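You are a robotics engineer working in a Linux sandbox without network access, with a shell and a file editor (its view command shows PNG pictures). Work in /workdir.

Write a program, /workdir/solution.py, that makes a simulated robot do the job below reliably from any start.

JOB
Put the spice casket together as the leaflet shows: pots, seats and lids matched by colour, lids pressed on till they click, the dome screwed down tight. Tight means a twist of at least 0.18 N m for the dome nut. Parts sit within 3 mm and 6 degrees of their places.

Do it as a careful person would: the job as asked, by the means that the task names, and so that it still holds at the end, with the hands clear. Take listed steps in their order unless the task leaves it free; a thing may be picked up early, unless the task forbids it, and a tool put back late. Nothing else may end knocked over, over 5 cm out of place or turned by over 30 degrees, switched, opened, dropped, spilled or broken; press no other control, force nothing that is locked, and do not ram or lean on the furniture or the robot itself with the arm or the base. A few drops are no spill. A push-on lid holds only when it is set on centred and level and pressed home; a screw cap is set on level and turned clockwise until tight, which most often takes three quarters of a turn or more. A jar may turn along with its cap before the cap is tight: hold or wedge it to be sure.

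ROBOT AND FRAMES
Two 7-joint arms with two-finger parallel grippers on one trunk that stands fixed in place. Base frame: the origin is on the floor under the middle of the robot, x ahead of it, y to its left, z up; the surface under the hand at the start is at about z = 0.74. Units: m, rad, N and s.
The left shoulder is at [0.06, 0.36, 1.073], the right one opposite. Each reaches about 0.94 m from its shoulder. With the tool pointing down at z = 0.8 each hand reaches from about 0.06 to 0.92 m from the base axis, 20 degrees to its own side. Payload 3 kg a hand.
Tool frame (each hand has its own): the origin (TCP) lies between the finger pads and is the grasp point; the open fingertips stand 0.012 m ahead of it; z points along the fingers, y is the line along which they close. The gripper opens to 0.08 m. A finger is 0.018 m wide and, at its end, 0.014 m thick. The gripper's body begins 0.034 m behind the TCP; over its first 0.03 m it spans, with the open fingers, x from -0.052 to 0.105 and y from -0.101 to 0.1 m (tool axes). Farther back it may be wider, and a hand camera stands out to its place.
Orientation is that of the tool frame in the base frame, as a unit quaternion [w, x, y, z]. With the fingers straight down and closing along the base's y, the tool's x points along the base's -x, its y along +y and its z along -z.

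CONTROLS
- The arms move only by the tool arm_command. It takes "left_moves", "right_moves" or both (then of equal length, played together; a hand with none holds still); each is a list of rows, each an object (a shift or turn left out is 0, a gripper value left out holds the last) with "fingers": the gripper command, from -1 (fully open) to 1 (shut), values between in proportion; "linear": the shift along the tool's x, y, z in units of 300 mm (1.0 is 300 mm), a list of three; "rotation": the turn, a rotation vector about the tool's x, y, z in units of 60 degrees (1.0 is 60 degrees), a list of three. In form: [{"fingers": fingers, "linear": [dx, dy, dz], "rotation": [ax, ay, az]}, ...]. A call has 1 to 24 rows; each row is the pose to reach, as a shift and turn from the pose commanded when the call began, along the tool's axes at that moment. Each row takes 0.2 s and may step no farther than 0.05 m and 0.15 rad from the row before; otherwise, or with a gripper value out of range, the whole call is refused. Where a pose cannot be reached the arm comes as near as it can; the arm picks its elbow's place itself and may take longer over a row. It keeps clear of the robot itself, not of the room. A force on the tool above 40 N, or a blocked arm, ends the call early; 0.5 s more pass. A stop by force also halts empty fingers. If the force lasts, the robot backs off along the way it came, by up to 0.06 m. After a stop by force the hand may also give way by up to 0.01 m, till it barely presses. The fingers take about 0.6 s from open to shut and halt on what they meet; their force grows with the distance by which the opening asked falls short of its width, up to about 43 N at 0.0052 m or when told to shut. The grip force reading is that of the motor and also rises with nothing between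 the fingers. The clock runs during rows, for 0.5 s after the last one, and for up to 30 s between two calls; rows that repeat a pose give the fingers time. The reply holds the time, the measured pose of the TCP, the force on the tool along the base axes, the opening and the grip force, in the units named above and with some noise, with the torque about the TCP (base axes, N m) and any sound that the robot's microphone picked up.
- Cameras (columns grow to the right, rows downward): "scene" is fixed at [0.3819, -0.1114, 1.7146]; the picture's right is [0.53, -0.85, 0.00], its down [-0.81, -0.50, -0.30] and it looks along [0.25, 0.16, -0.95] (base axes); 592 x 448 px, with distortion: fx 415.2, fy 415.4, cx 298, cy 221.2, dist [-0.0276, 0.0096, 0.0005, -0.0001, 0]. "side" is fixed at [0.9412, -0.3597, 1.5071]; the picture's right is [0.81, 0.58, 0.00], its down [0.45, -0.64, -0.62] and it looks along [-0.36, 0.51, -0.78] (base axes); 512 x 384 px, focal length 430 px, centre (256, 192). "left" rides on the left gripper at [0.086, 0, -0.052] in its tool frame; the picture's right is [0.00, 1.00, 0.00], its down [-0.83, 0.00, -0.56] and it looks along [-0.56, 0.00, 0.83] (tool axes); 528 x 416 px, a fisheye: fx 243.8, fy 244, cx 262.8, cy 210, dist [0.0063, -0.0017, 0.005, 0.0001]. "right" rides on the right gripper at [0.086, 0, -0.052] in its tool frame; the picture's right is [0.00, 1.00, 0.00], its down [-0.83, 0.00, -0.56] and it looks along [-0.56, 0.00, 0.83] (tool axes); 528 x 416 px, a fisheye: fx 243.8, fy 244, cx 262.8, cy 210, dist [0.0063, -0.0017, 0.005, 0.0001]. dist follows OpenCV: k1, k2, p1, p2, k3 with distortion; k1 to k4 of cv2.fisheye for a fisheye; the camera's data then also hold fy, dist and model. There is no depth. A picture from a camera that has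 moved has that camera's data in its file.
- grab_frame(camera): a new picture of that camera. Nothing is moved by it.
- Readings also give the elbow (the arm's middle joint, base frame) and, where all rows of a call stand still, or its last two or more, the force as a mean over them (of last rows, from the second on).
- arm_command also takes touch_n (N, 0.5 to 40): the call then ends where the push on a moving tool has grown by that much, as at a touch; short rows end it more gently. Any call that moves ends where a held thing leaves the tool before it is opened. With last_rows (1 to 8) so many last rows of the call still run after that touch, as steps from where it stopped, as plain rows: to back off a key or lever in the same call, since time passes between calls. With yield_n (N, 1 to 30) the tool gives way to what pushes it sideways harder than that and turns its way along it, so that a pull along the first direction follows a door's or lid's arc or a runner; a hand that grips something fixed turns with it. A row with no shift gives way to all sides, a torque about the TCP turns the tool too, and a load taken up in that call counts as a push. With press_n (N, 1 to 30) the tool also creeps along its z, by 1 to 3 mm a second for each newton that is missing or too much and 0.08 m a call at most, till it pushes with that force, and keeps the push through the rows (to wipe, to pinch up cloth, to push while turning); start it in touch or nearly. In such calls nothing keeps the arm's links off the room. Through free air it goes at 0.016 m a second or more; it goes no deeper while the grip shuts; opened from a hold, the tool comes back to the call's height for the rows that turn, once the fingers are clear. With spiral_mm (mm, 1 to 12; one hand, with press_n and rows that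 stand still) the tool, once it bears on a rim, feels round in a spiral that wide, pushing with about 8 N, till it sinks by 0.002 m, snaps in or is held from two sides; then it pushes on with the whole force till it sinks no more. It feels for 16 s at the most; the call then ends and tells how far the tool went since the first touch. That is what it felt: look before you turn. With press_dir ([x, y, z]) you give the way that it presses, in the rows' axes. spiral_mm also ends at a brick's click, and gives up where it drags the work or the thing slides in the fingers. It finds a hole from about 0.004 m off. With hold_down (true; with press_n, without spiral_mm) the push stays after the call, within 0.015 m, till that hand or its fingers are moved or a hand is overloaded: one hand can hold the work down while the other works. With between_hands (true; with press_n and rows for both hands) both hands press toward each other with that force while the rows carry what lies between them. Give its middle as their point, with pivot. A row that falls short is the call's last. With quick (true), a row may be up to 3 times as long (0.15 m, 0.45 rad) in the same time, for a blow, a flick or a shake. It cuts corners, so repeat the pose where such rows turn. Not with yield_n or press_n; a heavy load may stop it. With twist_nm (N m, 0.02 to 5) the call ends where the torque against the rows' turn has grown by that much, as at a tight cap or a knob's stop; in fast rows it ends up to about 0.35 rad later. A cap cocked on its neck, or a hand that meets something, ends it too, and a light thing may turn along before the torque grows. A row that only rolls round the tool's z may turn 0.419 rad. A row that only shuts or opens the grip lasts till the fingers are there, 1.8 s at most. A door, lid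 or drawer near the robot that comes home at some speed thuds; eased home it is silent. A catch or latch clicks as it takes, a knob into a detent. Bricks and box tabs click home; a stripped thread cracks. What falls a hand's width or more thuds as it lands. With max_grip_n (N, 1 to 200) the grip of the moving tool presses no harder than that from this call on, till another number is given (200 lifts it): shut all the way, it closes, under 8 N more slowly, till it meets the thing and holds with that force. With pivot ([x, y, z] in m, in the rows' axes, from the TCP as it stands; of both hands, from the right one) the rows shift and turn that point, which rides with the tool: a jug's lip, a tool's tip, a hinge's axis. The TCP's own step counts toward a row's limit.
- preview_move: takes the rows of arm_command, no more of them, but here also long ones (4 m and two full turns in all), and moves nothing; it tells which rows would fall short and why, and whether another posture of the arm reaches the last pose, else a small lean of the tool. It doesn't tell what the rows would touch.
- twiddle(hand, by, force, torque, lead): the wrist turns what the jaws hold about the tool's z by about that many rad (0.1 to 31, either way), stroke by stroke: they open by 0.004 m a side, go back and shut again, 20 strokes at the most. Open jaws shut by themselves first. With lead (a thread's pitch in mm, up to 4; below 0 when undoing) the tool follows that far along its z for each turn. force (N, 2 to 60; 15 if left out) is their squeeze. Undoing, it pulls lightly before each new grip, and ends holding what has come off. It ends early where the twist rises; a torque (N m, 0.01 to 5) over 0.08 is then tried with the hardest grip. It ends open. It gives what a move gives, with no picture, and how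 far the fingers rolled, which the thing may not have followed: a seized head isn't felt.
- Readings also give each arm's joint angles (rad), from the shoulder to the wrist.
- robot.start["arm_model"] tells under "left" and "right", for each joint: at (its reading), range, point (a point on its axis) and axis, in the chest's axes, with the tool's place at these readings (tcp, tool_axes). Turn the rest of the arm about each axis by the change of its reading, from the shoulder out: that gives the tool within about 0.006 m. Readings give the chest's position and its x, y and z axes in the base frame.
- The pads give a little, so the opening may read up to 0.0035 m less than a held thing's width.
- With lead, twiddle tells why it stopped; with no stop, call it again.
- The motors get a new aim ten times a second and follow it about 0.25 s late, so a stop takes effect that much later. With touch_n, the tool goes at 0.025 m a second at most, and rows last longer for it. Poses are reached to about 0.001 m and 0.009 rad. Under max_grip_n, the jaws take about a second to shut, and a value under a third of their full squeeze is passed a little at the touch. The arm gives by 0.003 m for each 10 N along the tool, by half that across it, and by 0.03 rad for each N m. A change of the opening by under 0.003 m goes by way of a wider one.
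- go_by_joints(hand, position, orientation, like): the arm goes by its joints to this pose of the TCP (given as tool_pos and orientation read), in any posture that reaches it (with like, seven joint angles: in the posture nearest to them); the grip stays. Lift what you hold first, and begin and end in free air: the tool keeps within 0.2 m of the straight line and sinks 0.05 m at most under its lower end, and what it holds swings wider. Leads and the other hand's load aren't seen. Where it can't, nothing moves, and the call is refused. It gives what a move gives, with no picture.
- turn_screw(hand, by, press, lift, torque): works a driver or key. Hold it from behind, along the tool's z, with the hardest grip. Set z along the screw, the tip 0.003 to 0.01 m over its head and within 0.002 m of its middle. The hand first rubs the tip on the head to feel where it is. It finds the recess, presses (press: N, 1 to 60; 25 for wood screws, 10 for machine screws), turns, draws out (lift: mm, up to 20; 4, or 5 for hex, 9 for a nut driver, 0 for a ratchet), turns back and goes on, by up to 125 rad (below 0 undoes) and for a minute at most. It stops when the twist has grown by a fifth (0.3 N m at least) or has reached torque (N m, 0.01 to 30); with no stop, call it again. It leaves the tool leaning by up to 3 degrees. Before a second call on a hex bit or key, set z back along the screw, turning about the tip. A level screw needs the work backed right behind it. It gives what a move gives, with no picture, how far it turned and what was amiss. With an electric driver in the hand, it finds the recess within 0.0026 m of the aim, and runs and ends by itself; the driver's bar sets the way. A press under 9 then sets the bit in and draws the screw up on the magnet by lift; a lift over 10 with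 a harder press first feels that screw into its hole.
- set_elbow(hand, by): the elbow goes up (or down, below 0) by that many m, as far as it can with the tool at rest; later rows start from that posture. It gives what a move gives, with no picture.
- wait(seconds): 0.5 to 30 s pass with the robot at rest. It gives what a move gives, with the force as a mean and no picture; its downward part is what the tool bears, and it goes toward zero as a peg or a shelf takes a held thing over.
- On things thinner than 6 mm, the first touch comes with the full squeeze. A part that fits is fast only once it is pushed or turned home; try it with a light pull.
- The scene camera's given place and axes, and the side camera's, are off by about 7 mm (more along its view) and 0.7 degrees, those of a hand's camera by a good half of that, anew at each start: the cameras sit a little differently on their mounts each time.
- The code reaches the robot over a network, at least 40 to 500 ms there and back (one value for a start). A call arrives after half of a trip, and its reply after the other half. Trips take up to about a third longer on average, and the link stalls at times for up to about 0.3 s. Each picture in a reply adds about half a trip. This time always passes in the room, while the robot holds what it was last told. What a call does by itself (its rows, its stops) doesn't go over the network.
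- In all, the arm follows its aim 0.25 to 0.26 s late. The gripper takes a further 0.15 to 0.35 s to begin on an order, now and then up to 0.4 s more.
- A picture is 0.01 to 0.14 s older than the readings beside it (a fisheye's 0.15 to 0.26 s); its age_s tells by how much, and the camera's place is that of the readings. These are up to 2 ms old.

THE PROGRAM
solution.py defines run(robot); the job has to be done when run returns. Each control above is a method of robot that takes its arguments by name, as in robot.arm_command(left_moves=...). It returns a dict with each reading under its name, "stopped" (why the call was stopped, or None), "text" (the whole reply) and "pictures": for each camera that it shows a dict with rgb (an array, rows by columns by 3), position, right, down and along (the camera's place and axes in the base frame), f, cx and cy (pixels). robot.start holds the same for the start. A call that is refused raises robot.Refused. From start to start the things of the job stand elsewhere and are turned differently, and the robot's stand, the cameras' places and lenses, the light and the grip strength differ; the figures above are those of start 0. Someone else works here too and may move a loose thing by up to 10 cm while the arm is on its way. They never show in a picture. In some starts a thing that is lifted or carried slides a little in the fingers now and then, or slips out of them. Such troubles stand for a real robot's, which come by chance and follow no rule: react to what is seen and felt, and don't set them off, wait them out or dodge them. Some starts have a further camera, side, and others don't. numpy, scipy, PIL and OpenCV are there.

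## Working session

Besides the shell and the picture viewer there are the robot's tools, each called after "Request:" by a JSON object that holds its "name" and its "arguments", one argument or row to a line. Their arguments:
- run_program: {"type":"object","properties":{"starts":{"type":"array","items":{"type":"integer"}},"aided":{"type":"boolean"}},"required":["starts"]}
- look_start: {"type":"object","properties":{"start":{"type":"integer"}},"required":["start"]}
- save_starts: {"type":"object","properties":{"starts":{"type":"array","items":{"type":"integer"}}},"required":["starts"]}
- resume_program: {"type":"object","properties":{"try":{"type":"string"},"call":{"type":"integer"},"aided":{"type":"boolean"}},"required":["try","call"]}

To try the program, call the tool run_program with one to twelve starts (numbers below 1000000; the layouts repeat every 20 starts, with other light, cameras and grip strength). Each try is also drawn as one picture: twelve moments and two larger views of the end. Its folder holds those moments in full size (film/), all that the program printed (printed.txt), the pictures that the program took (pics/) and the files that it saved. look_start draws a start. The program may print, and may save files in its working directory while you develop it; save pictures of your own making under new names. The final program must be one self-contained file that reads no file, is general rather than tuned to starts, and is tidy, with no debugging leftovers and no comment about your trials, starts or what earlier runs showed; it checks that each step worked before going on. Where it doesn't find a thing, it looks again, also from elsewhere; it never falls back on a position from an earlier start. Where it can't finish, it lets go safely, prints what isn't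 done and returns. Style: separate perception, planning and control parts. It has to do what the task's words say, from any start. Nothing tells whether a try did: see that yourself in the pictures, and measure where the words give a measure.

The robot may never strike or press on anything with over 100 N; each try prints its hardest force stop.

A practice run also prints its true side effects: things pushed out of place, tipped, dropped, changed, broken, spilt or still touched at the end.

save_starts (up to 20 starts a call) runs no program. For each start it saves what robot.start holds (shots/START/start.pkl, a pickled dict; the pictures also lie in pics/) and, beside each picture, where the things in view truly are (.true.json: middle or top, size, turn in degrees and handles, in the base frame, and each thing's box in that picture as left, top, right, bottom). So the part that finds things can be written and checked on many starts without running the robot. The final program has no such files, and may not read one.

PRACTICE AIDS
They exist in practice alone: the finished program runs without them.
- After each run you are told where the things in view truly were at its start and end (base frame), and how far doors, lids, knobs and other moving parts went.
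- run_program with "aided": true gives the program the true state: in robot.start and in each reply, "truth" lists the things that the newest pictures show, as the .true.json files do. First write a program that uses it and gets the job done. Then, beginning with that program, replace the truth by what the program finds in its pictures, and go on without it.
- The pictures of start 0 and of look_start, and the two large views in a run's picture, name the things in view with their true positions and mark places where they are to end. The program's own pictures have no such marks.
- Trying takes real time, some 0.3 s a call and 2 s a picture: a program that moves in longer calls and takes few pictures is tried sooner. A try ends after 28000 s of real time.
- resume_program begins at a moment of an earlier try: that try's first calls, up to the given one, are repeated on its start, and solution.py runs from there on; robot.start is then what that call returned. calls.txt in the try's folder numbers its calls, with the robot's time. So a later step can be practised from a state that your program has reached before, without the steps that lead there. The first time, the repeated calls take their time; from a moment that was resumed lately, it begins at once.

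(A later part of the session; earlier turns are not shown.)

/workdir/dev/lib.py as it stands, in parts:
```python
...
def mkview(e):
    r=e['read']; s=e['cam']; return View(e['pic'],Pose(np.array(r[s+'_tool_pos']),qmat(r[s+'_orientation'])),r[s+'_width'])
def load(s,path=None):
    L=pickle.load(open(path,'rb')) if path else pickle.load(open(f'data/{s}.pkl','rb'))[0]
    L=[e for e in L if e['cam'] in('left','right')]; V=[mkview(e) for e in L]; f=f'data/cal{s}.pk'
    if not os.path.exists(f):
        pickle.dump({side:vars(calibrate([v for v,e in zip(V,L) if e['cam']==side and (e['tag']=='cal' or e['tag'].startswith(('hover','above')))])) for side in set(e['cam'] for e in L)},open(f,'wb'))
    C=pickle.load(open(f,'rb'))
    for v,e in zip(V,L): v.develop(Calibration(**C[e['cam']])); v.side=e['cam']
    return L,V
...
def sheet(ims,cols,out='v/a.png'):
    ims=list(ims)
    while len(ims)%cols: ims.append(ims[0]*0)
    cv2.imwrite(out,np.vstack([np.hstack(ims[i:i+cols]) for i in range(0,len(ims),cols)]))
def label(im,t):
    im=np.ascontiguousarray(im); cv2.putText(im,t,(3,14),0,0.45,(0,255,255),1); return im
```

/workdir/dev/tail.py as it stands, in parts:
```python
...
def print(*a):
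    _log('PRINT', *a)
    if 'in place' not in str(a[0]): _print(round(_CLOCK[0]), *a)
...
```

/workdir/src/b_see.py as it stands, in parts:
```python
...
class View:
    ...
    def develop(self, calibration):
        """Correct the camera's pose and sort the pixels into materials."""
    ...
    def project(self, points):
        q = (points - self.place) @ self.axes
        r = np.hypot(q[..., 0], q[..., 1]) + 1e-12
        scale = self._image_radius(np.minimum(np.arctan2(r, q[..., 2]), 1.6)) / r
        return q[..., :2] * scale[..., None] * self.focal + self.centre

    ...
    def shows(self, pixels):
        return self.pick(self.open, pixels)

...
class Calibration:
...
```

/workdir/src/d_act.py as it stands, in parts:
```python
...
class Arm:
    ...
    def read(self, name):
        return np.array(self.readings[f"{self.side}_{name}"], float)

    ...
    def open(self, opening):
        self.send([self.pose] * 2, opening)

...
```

```bash
cd /workdir && sed -n 185,215p runs/012_start40/log.txt | cut -c1-250; echo; sed -n 198,216p runs/012_start47/log.txt | cut -c1-250; echo; sed -n 276,294p runs/012_start47/log.txt | cut -c1-250; python - <<'E'
import pickle
L=pickle.load(open('runs/012_start40/log.pkl','rb'))
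print(len(L))
for t in L[-1]['truth']: print(t)
for s in (51,47):
    L=pickle.load(open(f'runs/012_start{s}/log.pkl','rb'))
    print([(e['n'],t['yaw']) for e in L for t in e['truth'] if t['name']=='casket dish'][::3], [t for t in L[-1]['truth'] if t['name'] in('casket dish','dome nut')])
E
```

```text
 311.5   #201 l 2r [ 1.   0.5 17.4] [0 0 0]  -> [502.6 147.2 781.4] F [0.3, -0.4, -0.9] Tz -0.01 w 43.4 21.3 q [ 0.9 -1.   0.6 -2.5] 
 312.5   #202 l 2r [-0.1  0.3 -0.5] [0 0 0]  -> [502.7 146.3 782.3] F [0.4, 0.1, -1.0] Tz -0.01 w 43.4 21.3 q [ 0.9 -1.   0.6 -2.5] 
 313.5   #203 l 2r [-0.6 -0.4  0.4] [0 0 0]  -> [502.3 146.8 782. ] F [0.9, 0.2, -1.4] Tz 0.02 w 43.4 21.2 q [ 0.9 -1.   0.6 -2.5] 
 315.2   #204 l 8r [ 0.3 -0.2 22. ] [0 0 0] {'touch_n': 4.0} -> [502.5 146.7 773.3] F [0.4, -0.6, 0.3] Tz 0.02 w 43.4 21.0 q [ 0.8 -1.   0.6 -2.5] 
 316.4   #205 l 2r [0. 0. 0.] [0 0 0]  -> [502.5 146.7 773.3] F [-0.3, 0.0, -1.1] Tz -0.01 w 55.5 0.0 q [ 0.8 -1.   0.6 -2.5] 
 317.4   #206 l 2r [ -0.4   0.2 -30. ] [0 0 0]  -> [502.4 146.7 803.2] F [1.0, 0.0, 0.4] Tz 0.0 w 55.5 0.0 q [ 0.9 -0.9  0.6 -2.6] 
 318.5   #207 l 2r [ -0.3   0.1 -25. ] [0 0 0]  -> [502.9 147.2 828.4] F [0.4, 1.1, -0.4] Tz -0.01 w 55.5 0.0 q [ 1.  -0.9  0.7 -2.6] 
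 319.6   #209 picture 34
 319.6 SEE blue pot [501.8 146.9 759. ] tilt 0.0 sup 0.70 | err [-0.2 -0.1  0. ] true tilt 0 (#209)
 319.6 TAKE blue pot left cost 2.3 direct True z [ -0.   0. -10.] cpu 106
 325.7   #211 l 1r [-0.9  0.5 -0.2] [0 1 0]  -> [501.5 146.1 828.4] F [0.1, 0.1, -0.7] Tz 0.0 w 55.5 0.0 q [ 1.  -0.9  0.6 -2.6] 
 326.9   #213 picture 35
 326.9 SEE blue pot [501.8 147.  759. ] tilt 0.0 sup 0.70 | err [-0.2  0.   0. ] true tilt 0 (#213)
 328.4   #214 l 3r [ 0.  -0.8 28.9] [0 0 0]  -> [501.6 147.3 799.2] F [0.3, 0.9, -0.6] Tz 0.0 w 55.5 0.1 q [ 0.9 -1.   0.6 -2.5] 
 330.4   #215 l 6r [ 0.3  0.2 25.7] [0 0 0] {'touch_n': 5.0} -> [501.9 147.1 774.4] F [0.1, 0.0, 0.3] Tz 0.02 w 55.5 0.0 q [ 0.8 -1.   0.6 -2.5] 
 332.4   #216 l 2r [0. 0. 0.] [0 0 0] {'max_grip_n': 25.0} -> [501.9 147.2 774.4] F [0.2, -1.0, 0.6] Tz 0.02 w 43.7 20.4 q [ 0.8 -1.   0.6 -2.5] 
 335.9   #218 l 6r [  94.4 -129.  -136.5] [0 0 0]  -> [647.2 212.4 910.5] F [0.7, 0.3, 0.1] Tz -0.01 w 25.6 0.1 q [ 1.  -0.7  0.9 -3. ] 
 335.9 PRINT trouble: the left arm was stopped: stopped in row 6 (left hand): the held thing left the tool; the commanded pose is now the measured one
 337.0   #220 picture 36
 337.0 SEE blue pot [576.4 203.4 771.8] tilt 90.7 sup 0.84 | err [-1.6  0.4 -2.2] true tilt 90 (#220)
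 337.0 TAKE white pot left cost 2.4 direct True z [ 1.8 -0.8 -9.8] cpu 111
 344.6   #222 l 7r [203.8 145.2  70.5] [ 1 11 -7]  -> [751.1 -16.3 840. ] F [0.2, 0.1, 0.2] Tz 0.0 w 55.5 0.1 q [ 0.7 -0.9  0.9 -2.7] 
 345.7   #224 picture 37
 345.7 SEE white pot [762.6 -19.  771. ] tilt 0.0 sup 0.72 | err [ 0.6 -0.   0. ] true tilt 0 (#224)
 347.4   #225 l 3r [ 1.3 -1.  28.6] [0 0 0]  -> [758.3 -17.1 813.1] F [-1.1, -0.4, 0.2] Tz 0.04 w 55.5 0.1 q [ 0.7 -0.9  0.9 -2.7] 
 348.5   #226 l 2r [-0.6  0.1  0.5] [0 0 0]  -> [757.6 -16.8 812.8] F [0.6, -0.6, 0.3] Tz -0.02 w 55.5 0.0 q [ 0.7 -0.9  0.9 -2.7] 
 350.3   #227 l 6r [ 0.4  0.1 26.3] [0 0 0] {'touch_n': 5.0} -> [763.7 -19.1 786.8] F [0.3, -0.3, -0.7] Tz -0.01 w 55.5 0.1 q [ 0.7 -0.9  0.9 -2.7] 
 352.8   #228 l 2r [0. 0. 0.] [0 0 0] {'max_grip_n': 25.0} -> [763.1 -19.4 787.4] F [-0.3, 0.6, -1.3] Tz -0.01 w 43.4 20.0 q [ 0.7 -0.9  0.9 -2.7] 
 355.7   #230 l 8r [-179.5 -114.3 -151. ] [  9   0 -44]  -> [617.  165.1 900.2] F [0.1, 0.0, -0.6] Tz -0.02 w 43.1 19.7 q [ 0.8 -0.7  0.6 -1.9] 
 356.8   #232 picture 38
 356.8 GRIP white pot [616.  164.2 880.9] tilt 0.6 sup 0.72 | err [-0.   0.2  0.9] true tilt 0 (#232) moved [-1.1  0.4  2.8] [0.1 0.3 0. ] foot [-8.6  0.4 37.9] pitch 11.0

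 300.3 PRINT white pot: in place
 300.3 TAKE red lid left cost 0.9 direct True z [  0.   0. -10.] cpu 73
 312.6   #224 l 20r [-193.8   21.8   45.5] [  13   -5 -135]  -> [556.3  64.1 818.7] F [0.7, 0.1, 0.8] Tz 0.02 w 25.8 0.0 q [ 0.1 -0.1  0.5  0.6] 
 313.7   #226 picture 33
 313.7 SEE red lid [556.3  63.  751.5] tilt 0.0 sup 0.89 | err [0.3 0.  0.5] true tilt 0 (#226)
 315.2   #227 l 3r [-0.1 -1.  29.1] [0 0 0]  -> [556.7  62.6 788.6] F [-0.6, 0.4, -0.6] Tz 0.01 w 25.8 0.0 q [ 0.1 -0.1  0.5  0.6] 
 316.2   #228 l 2r [ 0.4  0.4 -1.1] [0 0 0]  -> [556.2  63.1 790.2] F [0.6, -0.1, 0.0] Tz 0.0 w 25.8 0.0 q [ 0.1 -0.1  0.5  0.6] 
 317.2   #229 l 2r [-0.1 -0.1  0.5] [0 0 0]  -> [556.1  63.1 790.1] F [-0.4, -0.7, 0.0] Tz 0.0 w 25.8 0.1 q [ 0.1 -0.1  0.5  0.6] 
 319.1   #230 l 6r [-0.2 -0.1 26.4] [0 0 0] {'touch_n': 5.0} -> [556.3  63.4 763.2] F [-1.7, 0.0, -0.1] Tz 0.0 w 25.8 0.1 q [ 0.1 -0.1  0.4  0.6] 
 321.6   #231 l 2r [0. 0. 0.] [0 0 0] {'max_grip_n': 25.0} -> [556.3  63.  763.6] F [0.3, -0.2, 0.6] Tz 0.03 w 12.8 21.0 q [ 0.1 -0.1  0.4  0.6] 
 325.0   #233 l 10r [-200.8  176.2 -138.1] [ 0  0 22]  -> [752.9 237.5 900. ] F [0.1, 0.0, -0.2] Tz -0.01 w 0.0 27.7 q [ 0.1 -0.1  0.9 -0.2] heard: thud
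 325.0 PRINT trouble: the left arm was stopped: stopped in row 10 (left hand): the held thing left the tool; the commanded pose is now the measured one
 326.1   #235 picture 34
 326.1 SEE red lid [643.4 136.7 763.5] tilt 0.0 sup 0.78 | err [-0.6 -1.3  0.5] true tilt 0 (#235)
 326.1 TAKE red lid left cost 0.9 direct True z [ -0.  -0. -10.] cpu 82
 337.0   #237 l 7r [  64.2 -133.6   70.1] [  0   0 -37]  -> [643.  136.5 830. ] F [-0.2, 0.0, 1.0] Tz 0.02 w 26.0 0.0 q [ 0.  -0.   0.6  0.6] 
 338.1   #239 picture 35
 338.1 SEE red lid [644.2 138.1 763.5] tilt 0.0 sup 0.77 | err [0.2 0.1 0.5] true tilt 0 (#239)
 339.6   #240 l 3r [-1.   1.2 28.3] [0 0 0]  -> [642.8 137.7 801.5] F [0.2, -0.4, 0.0] Tz 0.02 w 26.0 0.1 q [ 0.  -0.   0.6  0.6] 

 413.3   #297 picture 41
 413.3 SEE white lid [732.7  31.9 763.5] tilt 0.0 sup 0.66 | err [ 0.7 -0.1  0.5] true tilt 0 (#297)
 414.9   #298 l 3r [-2.8 -0.8 29.9] [0 0 0]  -> [732.9  31.  801.2] F [-0.3, -0.2, 1.0] Tz 0.02 w 26.0 0.1 q [ 0.  -0.   0.9  0.5] 
 415.9   #299 l 2r [ 0.2  0.9 -0.5] [0 0 0]  -> [733.   32.7 802.6] F [-0.6, 0.5, -0.4] Tz -0.01 w 26.0 0.1 q [ 0.  -0.   0.9  0.5] 
 416.9   #300 l 2r [ 0.3 -0.8  0.9] [0 0 0]  -> [733.2  32.5 801. ] F [0.7, -0.6, -0.2] Tz 0.0 w 26.0 0.0 q [ 0.  -0.   0.9  0.5] 
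 418.0   #301 l 2r [ 0.5 -0.6 -0.7] [0 0 0]  -> [732.4  31.8 802.3] F [-0.4, 0.2, 0.1] Tz 0.04 w 26.0 0.1 q [ 0.  -0.   0.9  0.5] 
 419.0   #302 l 2r [-0.3  0.1  0.6] [0 0 0]  -> [732.4  31.9 802.2] F [0.5, -0.3, 1.0] Tz 0.03 w 26.0 0.0 q [ 0.  -0.   0.9  0.5] 
 420.9   #303 l 6r [-0.3 -0.  26.5] [0 0 0] {'touch_n': 5.0} -> [734.4  31.3 775.4] F [0.0, -0.1, -0.7] Tz -0.02 w 26.0 0.0 q [ 0.  -0.   0.9  0.5] 
 422.7   #304 l 2r [0. 0. 0.] [0 0 0] {'max_grip_n': 25.0} -> [734.4  31.3 775.4] F [0.7, -0.6, -0.4] Tz 0.01 w 13.0 22.8 q [ 0.  -0.   0.9  0.5] 
 425.3   #306 l 20r [  38.7  191.8 -126.3] [  0   0 127]  -> [723.5  84.7 832.7] F [-0.7, -0.1, 0.4] Tz -0.02 w 0.1 11.2 q [ 0.2 -0.2  0.9 -0.1] 
 425.3 PRINT trouble: the left arm was stopped: stopped in row 8 (left hand): the held thing left the tool; the commanded pose is now the measured one
 426.7   #307 l 2r [0. 0. 0.] [0 0 0]  -> [723.7  83.9 832.6] F [0.3, 1.0, -0.3] Tz -0.01 w 12.1 0.1 q [ 0.2 -0.1  0.9 -0.1] 
 427.9   #308 l 3r [ -0.3  -0.  -50. ] [0 0 0]  -> [723.7  83.7 882.3] F [0.3, 0.4, 0.3] Tz 0.03 w 12.1 0.0 q [ 0.2 -0.1  0.9 -0.1] 
 429.0   #310 picture 42
 429.0 SEE white lid [729.3  41.6 763.5] tilt 0.0 sup 0.66 | err [ 0.3 -0.4  0.5] true tilt 0 (#310)
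 429.0 TAKE white lid left cost 0.9 direct True z [  0.  -0. -10.] cpu 99
 434.3   #312 l 6r [-28.1 -31.4  51.8] [  0   0 -34]  -> [728.8  41.5 831.2] F [0.1, 0.0, -0.8] Tz 0.02 w 26.2 0.0 q [ 0.1 -0.1  0.9  0.5] 
 435.4   #314 picture 43
 435.4 SEE white lid [729.6  42.2 763.5] tilt 0.0 sup 0.67 | err [0.6 0.2 0.5] true tilt 0 (#314)
87
{'name': 'casket dish', 'centre': [0.683, 0.192, 0.807], 'size': [0.154, 0.154, 0.11], 'yaw': -90.0, 'tilt': 0, 'foot_top_z': [0.752, 0.862]}
{'name': 'red spice pot', 'centre': [0.71, 0.164, 0.776], 'size': [0.044, 0.044, 0.038], 'yaw': 172.0, 'tilt': 0, 'foot_top_z': [0.757, 0.795]}
{'name': 'green spice pot', 'centre': [0.71, 0.221, 0.776], 'size': [0.044, 0.044, 0.038], 'yaw': 8.0, 'tilt': 0, 'foot_top_z': [0.757, 0.795]}
{'name': 'blue spice pot', 'centre': [0.578, 0.203, 0.774], 'size': [0.044, 0.044, 0.038], 'yaw': 80.0, 'tilt': 90, 'foot_top_z': [0.743, 0.805]}
{'name': 'white spice pot', 'centre': [0.655, 0.163, 0.776], 'size': [0.044, 0.044, 0.038], 'yaw': -46.0, 'tilt': 0, 'foot_top_z': [0.757, 0.795]}
{'name': 'engraved dome', 'centre': [0.683, 0.379, 0.796], 'size': [0.152, 0.152, 0.089], 'yaw': -90.0, 'tilt': 0, 'foot_top_z': [0.752, 0.841]}
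{'name': 'red pot lid', 'centre': [0.602, -0.019, 0.763], 'size': [0.044, 0.044, 0.023], 'yaw': -90.0, 'tilt': 0, 'foot_top_z': [0.752, 0.775]}
{'name': 'green pot lid', 'centre': [0.682, 0.057, 0.763], 'size': [0.044, 0.044, 0.023], 'yaw': -90.0, 'tilt': 0, 'foot_top_z': [0.752, 0.775]}
{'name': 'blue pot lid', 'centre': [0.787, -0.124, 0.763], 'size': [0.044, 0.044, 0.023], 'yaw': 96.0, 'tilt': 0, 'foot_top_z': [0.752, 0.775]}
{'name': 'white pot lid', 'centre': [0.682, -0.019, 0.763], 'size': [0.044, 0.044, 0.023], 'yaw': -90.0, 'tilt': 0, 'foot_top_z': [0.752, 0.775]}
{'name': 'dome nut', 'centre': [0.713, -0.18, 0.755], 'size': [0.028, 0.028, 0.03], 'yaw': -70.0, 'tilt': 0, 'foot_top_z': [0.74, 0.77]}
{'name': 'blue work board', 'centre': [0.682, 0.167, 0.746], 'size': [0.6, 0.24, 0.012], 'yaw': -90.0, 'tilt': 0, 'foot_top_z': [0.74, 0.752]}
{'name': 'casket leaflet', 'centre': [0.935, 0.194, 0.873], 'size': [0.42, 0.193, 0.265], 'yaw': -85.0, 'tilt': 0, 'foot_top_z': [0.74, 1.005]}
{'name': 'brown carton left bottom flap', 'centre': [0.388, -0.49, 0.748], 'handles': [[0.36, -0.512, 0.749]], 'moves': 'turns', 'axis': [0.0, -1.0, 0.03], 'pivot': [0.423, -0.49, 0.748], 'now': 0.0, 'shut_open': [90.0, 0.0]}
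{'name': 'brown carton left wall', 'centre': [0.465, -0.49, 0.748], 'moves': 'turns', 'axis': [-1.0, 0.0, 0.0], 'pivot': [0.465, -0.56, 0.749], 'now': 2.0, 'shut_open': [90.0, 0.0]}
{'name': 'brown carton front bottom flap', 'centre': [0.384, -0.52, 0.742], 'handles': [[0.357, -0.488, 0.742]], 'moves': 'turns', 'axis': [0.0, 1.0, 0.0], 'pivot': [0.42, -0.52, 0.742], 'now': 0.0, 'shut_open': [90.0, 0.0]}
[(6, 167.0), (18, 167.0), (30, 167.0), (44, 167.0), (56, 167.0), (68, 167.0), (80, 167.0), (105, 167.0), (133, 167.0), (164, 167.0), (189, 167.0), (216, 167.0), (245, 167.0), (273, 167.0), (306, 167.0), (333, 167.0), (356, 167.0), (386, 167.0), (415, 167.0), (445, 167.0)] [{'name': 'casket dish', 'centre': [0.521, 0.105, 0.795], 'size': [0.154, 0.154, 0.11], 'yaw': -145.0, 'tilt': 0, 'foot_top_z': [0.74, 0.85]}, {'name': 'dome nut', 'centre': [0.521, 0.105, 0.855], 'size': [0.028, 0.028, 0.03], 'yaw': 137.0, 'tilt': 0, 'foot_top_z': [0.84, 0.87]}]
[(6, -90.0), (18, -90.0), (30, -90.0), (44, -90.0), (56, -90.0), (68, -90.0), (90, -90.0), (112, -90.0), (141, -90.0), (170, -90.0), (197, -90.0), (226, -90.0), (250, -90.0), (277, -90.0), (310, -90.0), (337, -90.0), (367, -90.0), (391, -90.0), (419, -90.0), (447, -90.0)] [{'name': 'casket dish', 'centre': [0.72, 0.255, 0.807], 'size': [0.154, 0.154, 0.11], 'yaw': -90.0, 'tilt': 0, 'foot_top_z': [0.752, 0.862]}, {'name': 'dome nut', 'centre': [0.726, 0.255, 0.921], 'size': [0.028, 0.028, 0.03], 'yaw': -21.0, 'tilt': 5, 'foot_top_z': [0.905, 0.938]}]
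```

```bash
cd /workdir && cat > dev/v1.py <<'E'
exec(open('dev/lib.py').read())
def loadrun(d):
    L=pickle.load(open(f'runs/{d}/log.pkl','rb')); C=pickle.load(open(f'runs/{d}/cal.pkl','rb'))
    return L,C
def getview(L,C,i):
    v=mkview(L[i]); v.develop(Calibration(**C[L[i]['cam']])); return v
def crop(v,p,R,size=200):
    c=v.project(np.array(p)); r=R/np.linalg.norm(p-v.place)*244; k=size/2/r
    M=np.array([[-k,0,size/2+k*c[0]],[0,-k,size/2+k*c[1]]]); im=cv2.warpAffine(np.ascontiguousarray(v.rgb[...,::-1]),M,(size,size),flags=cv2.INTER_CUBIC)
    return np.clip(im*1.4,0,255).astype(np.uint8)
if __name__=='__main__':
    L,C=loadrun('012_start40'); p=np.array([0.578,0.203,0.774]); ims=[]
    for i in range(36,87):
        v=getview(L,C,i)
        if v.shows(v.project(p)) and np.linalg.norm(v.place-p)<0.3: ims.append(label(crop(v,p,0.04),str(i)))
    sheet(ims[:18],6)
E
python dev/v1.py
```

```text
(no output)
```

View /workdir/v/a.png

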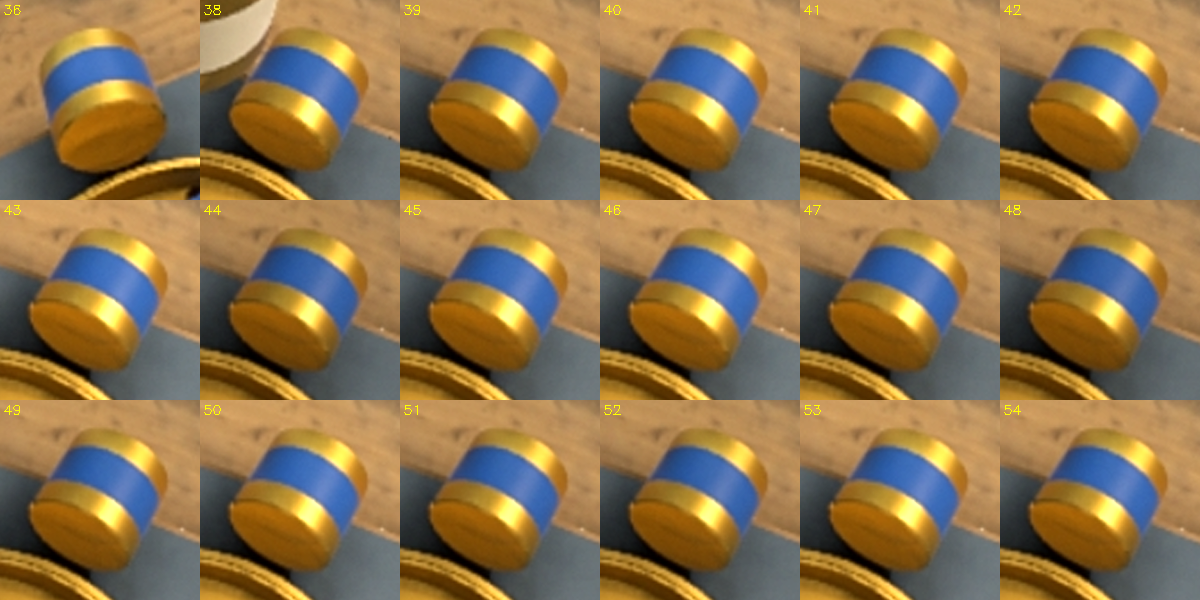

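```bash
cd /workdir && cat > dev/v2.py <<'E'
exec(open('dev/v1.py').read().split("if __name__")[0])
ims=[]
for d in ('012_start40','012_start47','012_start51','012_start53'):
    L,C=loadrun(d); n=0
    for i in (1,2,4,6,9,12,14,17,18,19):
        v=getview(L,C,i)
        for t in L[i]['truth']:
            p=np.array(t['centre'])
            if 'spice pot' in t['name'] and v.shows(v.project(p)) and np.linalg.norm(v.place-p)<0.26 and n<6:
                ims.append(label(crop(v,p,0.04),d[-2:]+' '+str(i))); n+=1; break
sheet(ims,6)
E
python dev/v2.py
```

```text
(no output)
```

View /workdir/v/a.png

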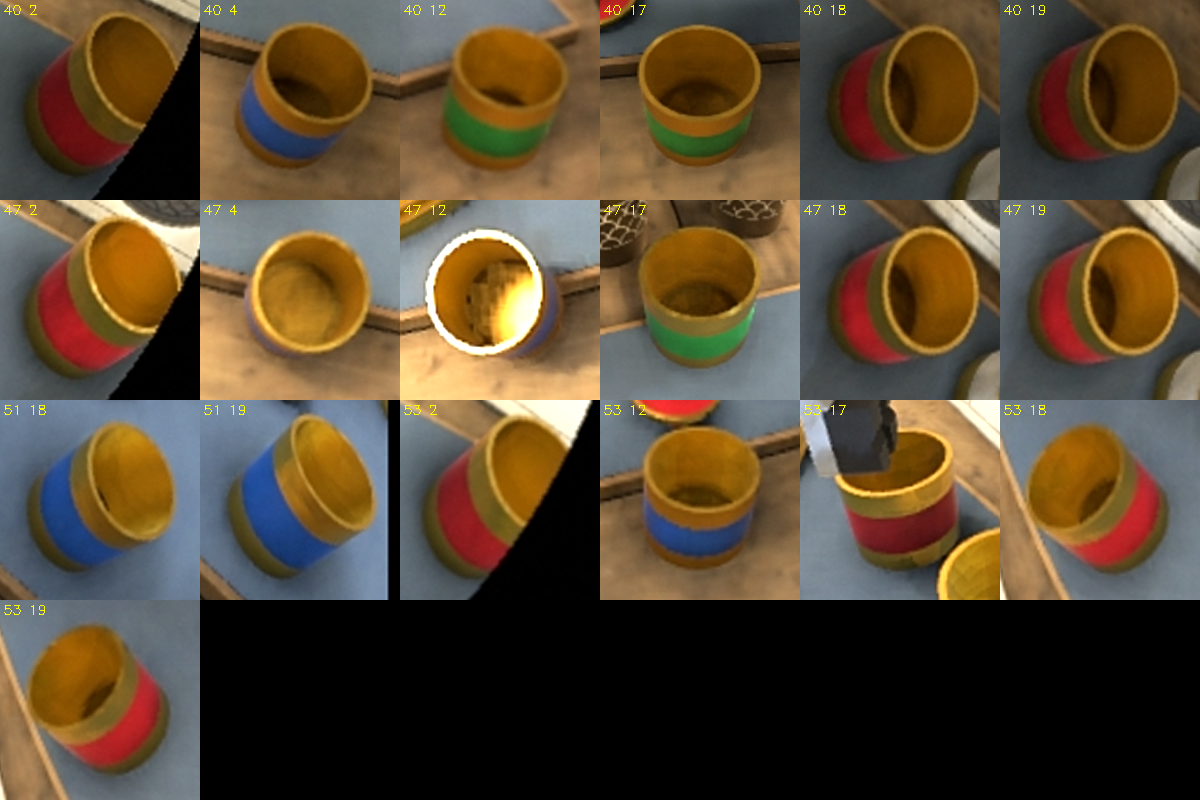

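```bash
cd /workdir && grep -l twiddle runs/*/calls.txt runs/*/solution.py 2>/dev/null | head; grep -h -i "twiddle" runs/*/calls.txt | head -20; grep -l spiral runs/*/solution.py | head -3; python - <<'E'
import pickle,glob
seen={}
for f in sorted(glob.glob('data/*.pkl')):
    L=pickle.load(open(f,'rb'))[0]
    for e in L:
        for t in e['truth']:
            if 'foot_top_z' in t and not any(k in t['name'] for k in('pot','dish','dome','board')): seen.setdefault(t['name'],set()).add((tuple(t['centre'][:2]),t['foot_top_z'][1],tuple(t['size'])))
for k,v in seen.items():
    v=list(v); print(k,len(v),'top',max(a[1] for a in v),'x',min(a[0][0] for a in v),max(a[0][0] for a in v),'y',min(a[0][1] for a in v),max(a[0][1] for a in v),v[0][2])
E
```

```text
runs/009_start13/calls.txt
runs/009_start13/solution.py
418 546.8 s twiddle
419 609.3 s twiddle
420 643.9 s twiddle
casket leaflet 14 top 1.005 x 0.873 0.985 y -0.062 0.25 (0.42, 0.193, 0.265)
tumbler 54 top 0.798 x 0.525 0.706 y -0.494 -0.132 (0.049, 0.047, 0.058)
unfinished tray 9 top 0.782 x 0.675 0.775 y 0.525 0.725 (0.322, 0.322, 0.042)
brown carton 8 top 0.743 x 0.415 0.515 y -0.62 -0.47 (0.2, 0.091, 0.004)
```

View /workdir/start0/pics/000_scene.png

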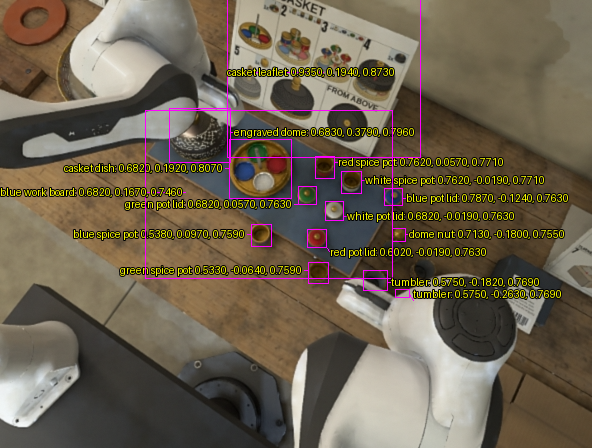

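```bash
cd /workdir && grep -n -i -B3 -A6 "twiddle" runs/009_start13/solution.py | head -60; tail -n 30 runs/009_start13/printed.txt | cut -c1-400; ls runs/009_start13
```

```text
99-        LAST['r']=r; note(r); print('t',r['clock'],'turn %.2f'%total,'p',r['right_tool_pos'],'F',r['right_force'],'T',r['right_ft_torque'],'w',r['right_width'],r['right_grasp_force'],'q7',r['right_joint angles'][6],TRUTH['dome nut']['yaw'],TRUTH['dome nut']['centre'],TRUTH['casket dish']['yaw'],TRUTH['engraved dome']['yaw'],r['stopped'] and r['stopped'][:120],extra(r))
100-    r=R.send([(R.p,R.R@Rz(0.3*k)) for k in range(1,9)],press_n=5,twist_nm=0.15,max_grip_n=200); rep(r)
101-    for k in range(3):
102:        r=robot.twiddle(hand='right',by=25,force=20,torque=0.22,lead=1.25); rep(r); print({k:v for k,v in r.items() if not k.startswith(('left_','right_','truth','text','chest'))})
103-        if k>=1 and 'twist' in r['text']: break
104-    R.p,R.R=R.meas()
105-    R.f=1-2*0.04/0.08; R.move()
106-    q7=LAST['r']['right_joint angles'][6]; n=int((q7+2)/0.4)
107-    if n>0: R.send([(R.p,R.R@Rz(-0.4*k)) for k in range(1,n+1)])
108-    R.fine(np.r_[T('dome nut')[:2],R.meas()[0][2]]); r=R.move(f=1,hold=1,max_grip_n=200); rep(r)
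t 658.2 turn 0.13 p [0.6219, 0.1537, 0.8679] F [0.3, -0.2, 0.5] T [0.01, 0.01, 0.28] w 0.0273 37.2 q7 -1.438 -10.0 [0.622, 0.154, 0.867] -91.0 -91.0 None 
t 659.6 turn 0.15 p [0.6219, 0.1537, 0.8679] F [0.3, -0.3, 0.5] T [0.02, 0.04, 0.3] w 0.0274 37.3 q7 -1.422 -10.0 [0.622, 0.154, 0.867] -91.0 -91.0 None 
t 661.0 turn 0.17 p [0.6219, 0.1537, 0.8679] F [-0.3, 0.2, 0.2] T [-0.02, 0.0, 0.38] w 0.0274 37.0 q7 -1.403 -11.0 [0.622, 0.154, 0.867] -91.0 -91.0 None 
t 662.3 turn 0.19 p [0.6218, 0.1537, 0.8679] F [-1.7, -0.2, -0.3] T [-0.02, -0.09, 0.41] w 0.0274 36.8 q7 -1.384 -12.0 [0.622, 0.154, 0.867] -91.0 -91.0 None 
t 663.8 turn 0.21 p [0.6217, 0.1538, 0.8679] F [0.8, -0.1, -0.2] T [0.0, 0.0, 0.36] w 0.0274 36.9 q7 -1.365 -12.0 [0.622, 0.154, 0.867] -91.0 -91.0 None 
t 665.2 turn 0.23 p [0.6216, 0.1539, 0.8679] F [0.2, 0.9, -0.5] T [0.09, -0.05, 0.34] w 0.0274 37.1 q7 -1.346 -13.0 [0.622, 0.154, 0.867] -91.0 -91.0 None 
t 666.6 turn 0.25 p [0.6217, 0.1542, 0.8679] F [-2.9, 0.8, 0.7] T [-0.03, -0.07, 0.34] w 0.0271 37.3 q7 -1.328 -13.0 [0.622, 0.154, 0.867] -91.0 -91.0 None 
t 667.9 turn 0.28 p [0.622, 0.1539, 0.8679] F [-0.2, 0.3, 0.6] T [-0.01, 0.01, 0.34] w 0.0273 36.7 q7 -1.306 -14.0 [0.622, 0.154, 0.867] -92.0 -92.0 None 
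t 669.3 turn 0.29 p [0.6221, 0.1537, 0.8679] F [-0.6, -1.1, -0.2] T [-0.04, 0.01, 0.27] w 0.0273 36.7 q7 -1.286 -14.0 [0.622, 0.154, 0.867] -92.0 -92.0 None 
t 670.7 turn 0.31 p [0.622, 0.1538, 0.8679] F [-0.4, 0.6, 0.2] T [-0.03, 0.01, 0.27] w 0.0273 36.8 q7 -1.271 -14.0 [0.622, 0.154, 0.867] -92.0 -92.0 None 
t 672.0 turn 0.36 p [0.622, 0.1537, 0.8679] F [-0.6, -0.7, 0.4] T [0.04, -0.04, 0.19] w 0.0274 37.1 q7 -1.222 -15.0 [0.622, 0.154, 0.867] -92.0 -92.0 None 
t 673.4 turn 0.41 p [0.6219, 0.1541, 0.8679] F [-0.2, 0.7, 0.7] T [0.02, 0.05, 0.22] w 0.0274 37.0 q7 -1.176 -15.0 [0.622, 0.154, 0.867] -92.0 -92.0 None 
t 674.8 turn 0.47 p [0.6219, 0.1539, 0.8679] F [0.4, -0.5, 0.9] T [0.02, -0.01, 0.14] w 0.0273 36.9 q7 -1.126 -15.0 [0.622, 0.154, 0.867] -92.0 -92.0 None 
t 676.1 turn 0.52 p [0.622, 0.1537, 0.8678] F [0.3, -0.9, 1.5] T [-0.08, 0.05, 0.07] w 0.0273 37.2 q7 -1.079 -15.0 [0.622, 0.154, 0.867] -92.0 -92.0 None 
t 677.5 turn 0.57 p [0.6219, 0.1538, 0.8678] F [-0.9, -0.1, 0.0] T [-0.01, 0.03, 0.16] w 0.0272 36.8 q7 -1.031 -15.0 [0.622, 0.154, 0.867] -92.0 -92.0 None 
t 678.9 turn 0.62 p [0.622, 0.1538, 0.8678] F [-0.2, 0.4, 0.0] T [-0.02, -0.05, 0.26] w 0.0272 37.3 q7 -0.986 -15.0 [0.622, 0.154, 0.867] -92.0 -92.0 None 
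t 680.2 turn 0.66 p [0.622, 0.1537, 0.8678] F [-0.9, -1.6, 1.3] T [-0.02, -0.05, 0.42] w 0.0272 36.6 q7 -0.946 -16.0 [0.622, 0.154, 0.867] -92.0 -92.0 None 
t 681.6 turn 0.71 p [0.6219, 0.1537, 0.8678] F [1.8, 0.0, 0.3] T [0.04, 0.01, 0.26] w 0.0272 36.9 q7 -0.897 -16.0 [0.622, 0.154, 0.867] -92.0 -92.0 None 
t 683.0 turn 0.77 p [0.6219, 0.1539, 0.8678] F [0.0, 0.0, 0.3] T [-0.05, -0.01, 0.3] w 0.0273 36.9 q7 -0.848 -16.0 [0.622, 0.154, 0.867] -92.0 -92.0 None 
t 684.4 turn 0.81 p [0.6219, 0.1541, 0.8678] F [0.1, 0.3, -0.4] T [0.0, -0.04, 0.22] w 0.0273 36.7 q7 -0.803 -16.0 [0.622, 0.154, 0.867] -92.0 -92.0 None 
t 685.7 turn 0.87 p [0.6219, 0.1538, 0.8678] F [0.7, -0.9, -0.3] T [-0.01, 0.06, 0.14] w 0.0273 36.5 q7 -0.754 -16.0 [0.622, 0.154, 0.867] -92.0 -92.0 None 
t 687.1 turn 0.92 p [0.6219, 0.1537, 0.8678] F [-0.8, -0.7, 0.4] T [-0.01, -0.01, 0.1] w 0.0272 36.8 q7 -0.702 -17.0 [0.622, 0.154, 0.867] -92.0 -92.0 None 
t 688.4 turn 0.97 p [0.6218, 0.1538, 0.8678] F [-0.3, 0.6, 1.0] T [0.04, 0.0, 0.12] w 0.0272 37.2 q7 -0.661 -17.0 [0.622, 0.154, 0.867] -92.0 -92.0 None 
t 689.8 turn 1.01 p [0.6218, 0.1539, 0.8678] F [-0.4, 0.5, -1.0] T [-0.01, 0.05, 0.24] w 0.0272 37.0 q7 -0.62 -17.0 [0.622, 0.154, 0.867] -92.0 -92.0 None 
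t 691.2 turn 1.06 p [0.6218, 0.1539, 0.8678] F [0.5, -0.5, 0.5] T [-0.1, -0.07, 0.38] w 0.0272 37.0 q7 -0.578 -17.0 [0.622, 0.154, 0.867] -92.0 -92.0 None 
t 692.5 turn 1.11 p [0.6218, 0.1538, 0.8677] F [-0.1, 0.2, 0.4] T [-0.1, -0.08, 0.32] w 0.0273 37.1 q7 -0.525 -17.0 [0.622, 0.154, 0.867] -92.0 -92.0 None 
t 693.9 turn 1.16 p [0.6218, 0.1539, 0.8677] F [-0.1, 0.5, -0.3] T [-0.07, -0.05, 0.37] w 0.0273 37.0 q7 -0.48 -18.0 [0.622, 0.154, 0.867] -92.0 -92.0 None 
t 695.3 turn 1.21 p [0.6218, 0.1539, 0.8677] F [0.1, -0.4, -0.5] T [-0.02, -0.05, 0.24] w 0.0274 36.7 q7 -0.433 -18.0 [0.622, 0.154, 0.867] -92.0 -92.0 None 
t 696.7 turn 1.27 p [0.6218, 0.1537, 0.8677] F [-0.6, -0.4, -0.1] T [-0.04, -0.03, 0.28] w 0.0274 36.9 q7 -0.382 -18.0 [0.622, 0.154, 0.867] -93.0 -92.0 None 
t 698.0 turn 1.32 p [0.6217, 0.1537, 0.8677] F [0.3, -0.1, 0.0] T [0.05, -0.02, 0.1] w 0.0273 37.3 q7 -0.337 -18.0 [0.622, 0.154, 0.867] -93.0 -92.0 None 
calls.txt
film
film.png
log.pkl
pics
printed.txt
solution.py
```

```bash
cd /workdir && grep -n "'rolled\|twist\|{" runs/009_start13/printed.txt | cut -c1-420 | tail -12;  grep -A12 "t 5[0-9][0-9].* turn" runs/009_start13/printed.txt | cut -c1-330 | head -24
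```

```text
3:{'stopped': None, 'clock': 546.8, 'fingers rolled': 16.755, 'strokes': 6, 'pictures': {}}
5:{'stopped': None, 'clock': 609.3, 'fingers rolled': 15.533, 'strokes': 6, 'pictures': {}}
6:t 643.9 turn 0.00 p [0.6217, 0.1542, 0.8674] F [0.0, -0.8, 0.2] T [-0.02, -0.03, -0.01] w 0.0421 0.0 q7 -0.812 -4.0 [0.622, 0.154, 0.867] -91.0 -90.0 the twist at the wrist rose to the torque asked for fingers rolled: 3.211 / strokes: 4 / stopped: the twist at the wrist rose to the torque asked for
7:{'stopped': 'the twist at the wrist rose to the torque asked for', 'clock': 643.9, 'fingers rolled': 3.211, 'strokes': 4, 'pictures': {}}
t 546.8 turn 0.00 p [0.6217, 0.1546, 0.8713] F [-0.3, -0.5, 0.6] T [0.03, -0.02, 0.01] w 0.0424 0.1 q7 1.892 9.0 [0.622, 0.154, 0.871] -90.0 -90.0 None fingers rolled: 16.755 / strokes: 6
{'stopped': None, 'clock': 546.8, 'fingers rolled': 16.755, 'strokes': 6, 'pictures': {}}
t 609.3 turn 0.00 p [0.6219, 0.1542, 0.8677] F [0.0, -0.4, -0.1] T [-0.03, 0.03, 0.01] w 0.0421 0.1 q7 1.77 -164.0 [0.622, 0.154, 0.868] -90.0 -90.0 None fingers rolled: 15.533 / strokes: 6
{'stopped': None, 'clock': 609.3, 'fingers rolled': 15.533, 'strokes': 6, 'pictures': {}}
t 643.9 turn 0.00 p [0.6217, 0.1542, 0.8674] F [0.0, -0.8, 0.2] T [-0.02, -0.03, -0.01] w 0.0421 0.0 q7 -0.812 -4.0 [0.622, 0.154, 0.867] -91.0 -90.0 the twist at the wrist rose to the torque asked for fingers rolled: 3.211 / strokes: 4 / stopped: the twist at the wrist rose to the torque asked for
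{'stopped': 'the twist at the wrist rose to the torque asked for', 'clock': 643.9, 'fingers rolled': 3.211, 'strokes': 4, 'pictures': {}}
t 648.7 turn 0.00 p [0.6221, 0.1537, 0.8679] F [1.9, 1.0, 0.4] T [0.01, 0.03, 0.0] w 0.0273 36.5 q7 -1.562 -4.0 [0.622, 0.154, 0.867] -91.0 -90.0 None 
t 650.1 turn 0.01 p [0.6221, 0.1537, 0.8679] F [-0.5, 0.5, 0.2] T [0.03, 0.02, 0.26] w 0.0273 36.8 q7 -1.548 -5.0 [0.622, 0.154, 0.867] -91.0 -90.0 None 
t 651.4 turn 0.04 p [0.622, 0.1537, 0.8679] F [-0.6, -0.4, -0.1] T [0.01, 0.01, 0.22] w 0.0273 36.8 q7 -1.529 -6.0 [0.622, 0.154, 0.867] -91.0 -91.0 None 
t 652.8 turn 0.06 p [0.622, 0.1537, 0.8679] F [-0.2, -0.9, 0.3] T [-0.04, -0.02, 0.23] w 0.0273 37.0 q7 -1.51 -6.0 [0.622, 0.154, 0.867] -91.0 -91.0 None 
t 654.1 turn 0.08 p [0.622, 0.1537, 0.8679] F [1.0, 1.3, -0.5] T [0.04, -0.03, 0.21] w 0.0273 37.4 q7 -1.492 -7.0 [0.622, 0.154, 0.867] -91.0 -91.0 None 
t 655.5 turn 0.10 p [0.622, 0.1537, 0.8679] F [0.2, 0.0, -0.5] T [0.01, 0.01, 0.25] w 0.0273 36.4 q7 -1.473 -8.0 [0.622, 0.154, 0.867] -91.0 -91.0 None 
t 656.9 turn 0.12 p [0.622, 0.1537, 0.8679] F [0.0, -0.8, -0.3] T [0.03, 0.03, 0.25] w 0.0273 37.2 q7 -1.456 -9.0 [0.622, 0.154, 0.867] -91.0 -91.0 None 
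```

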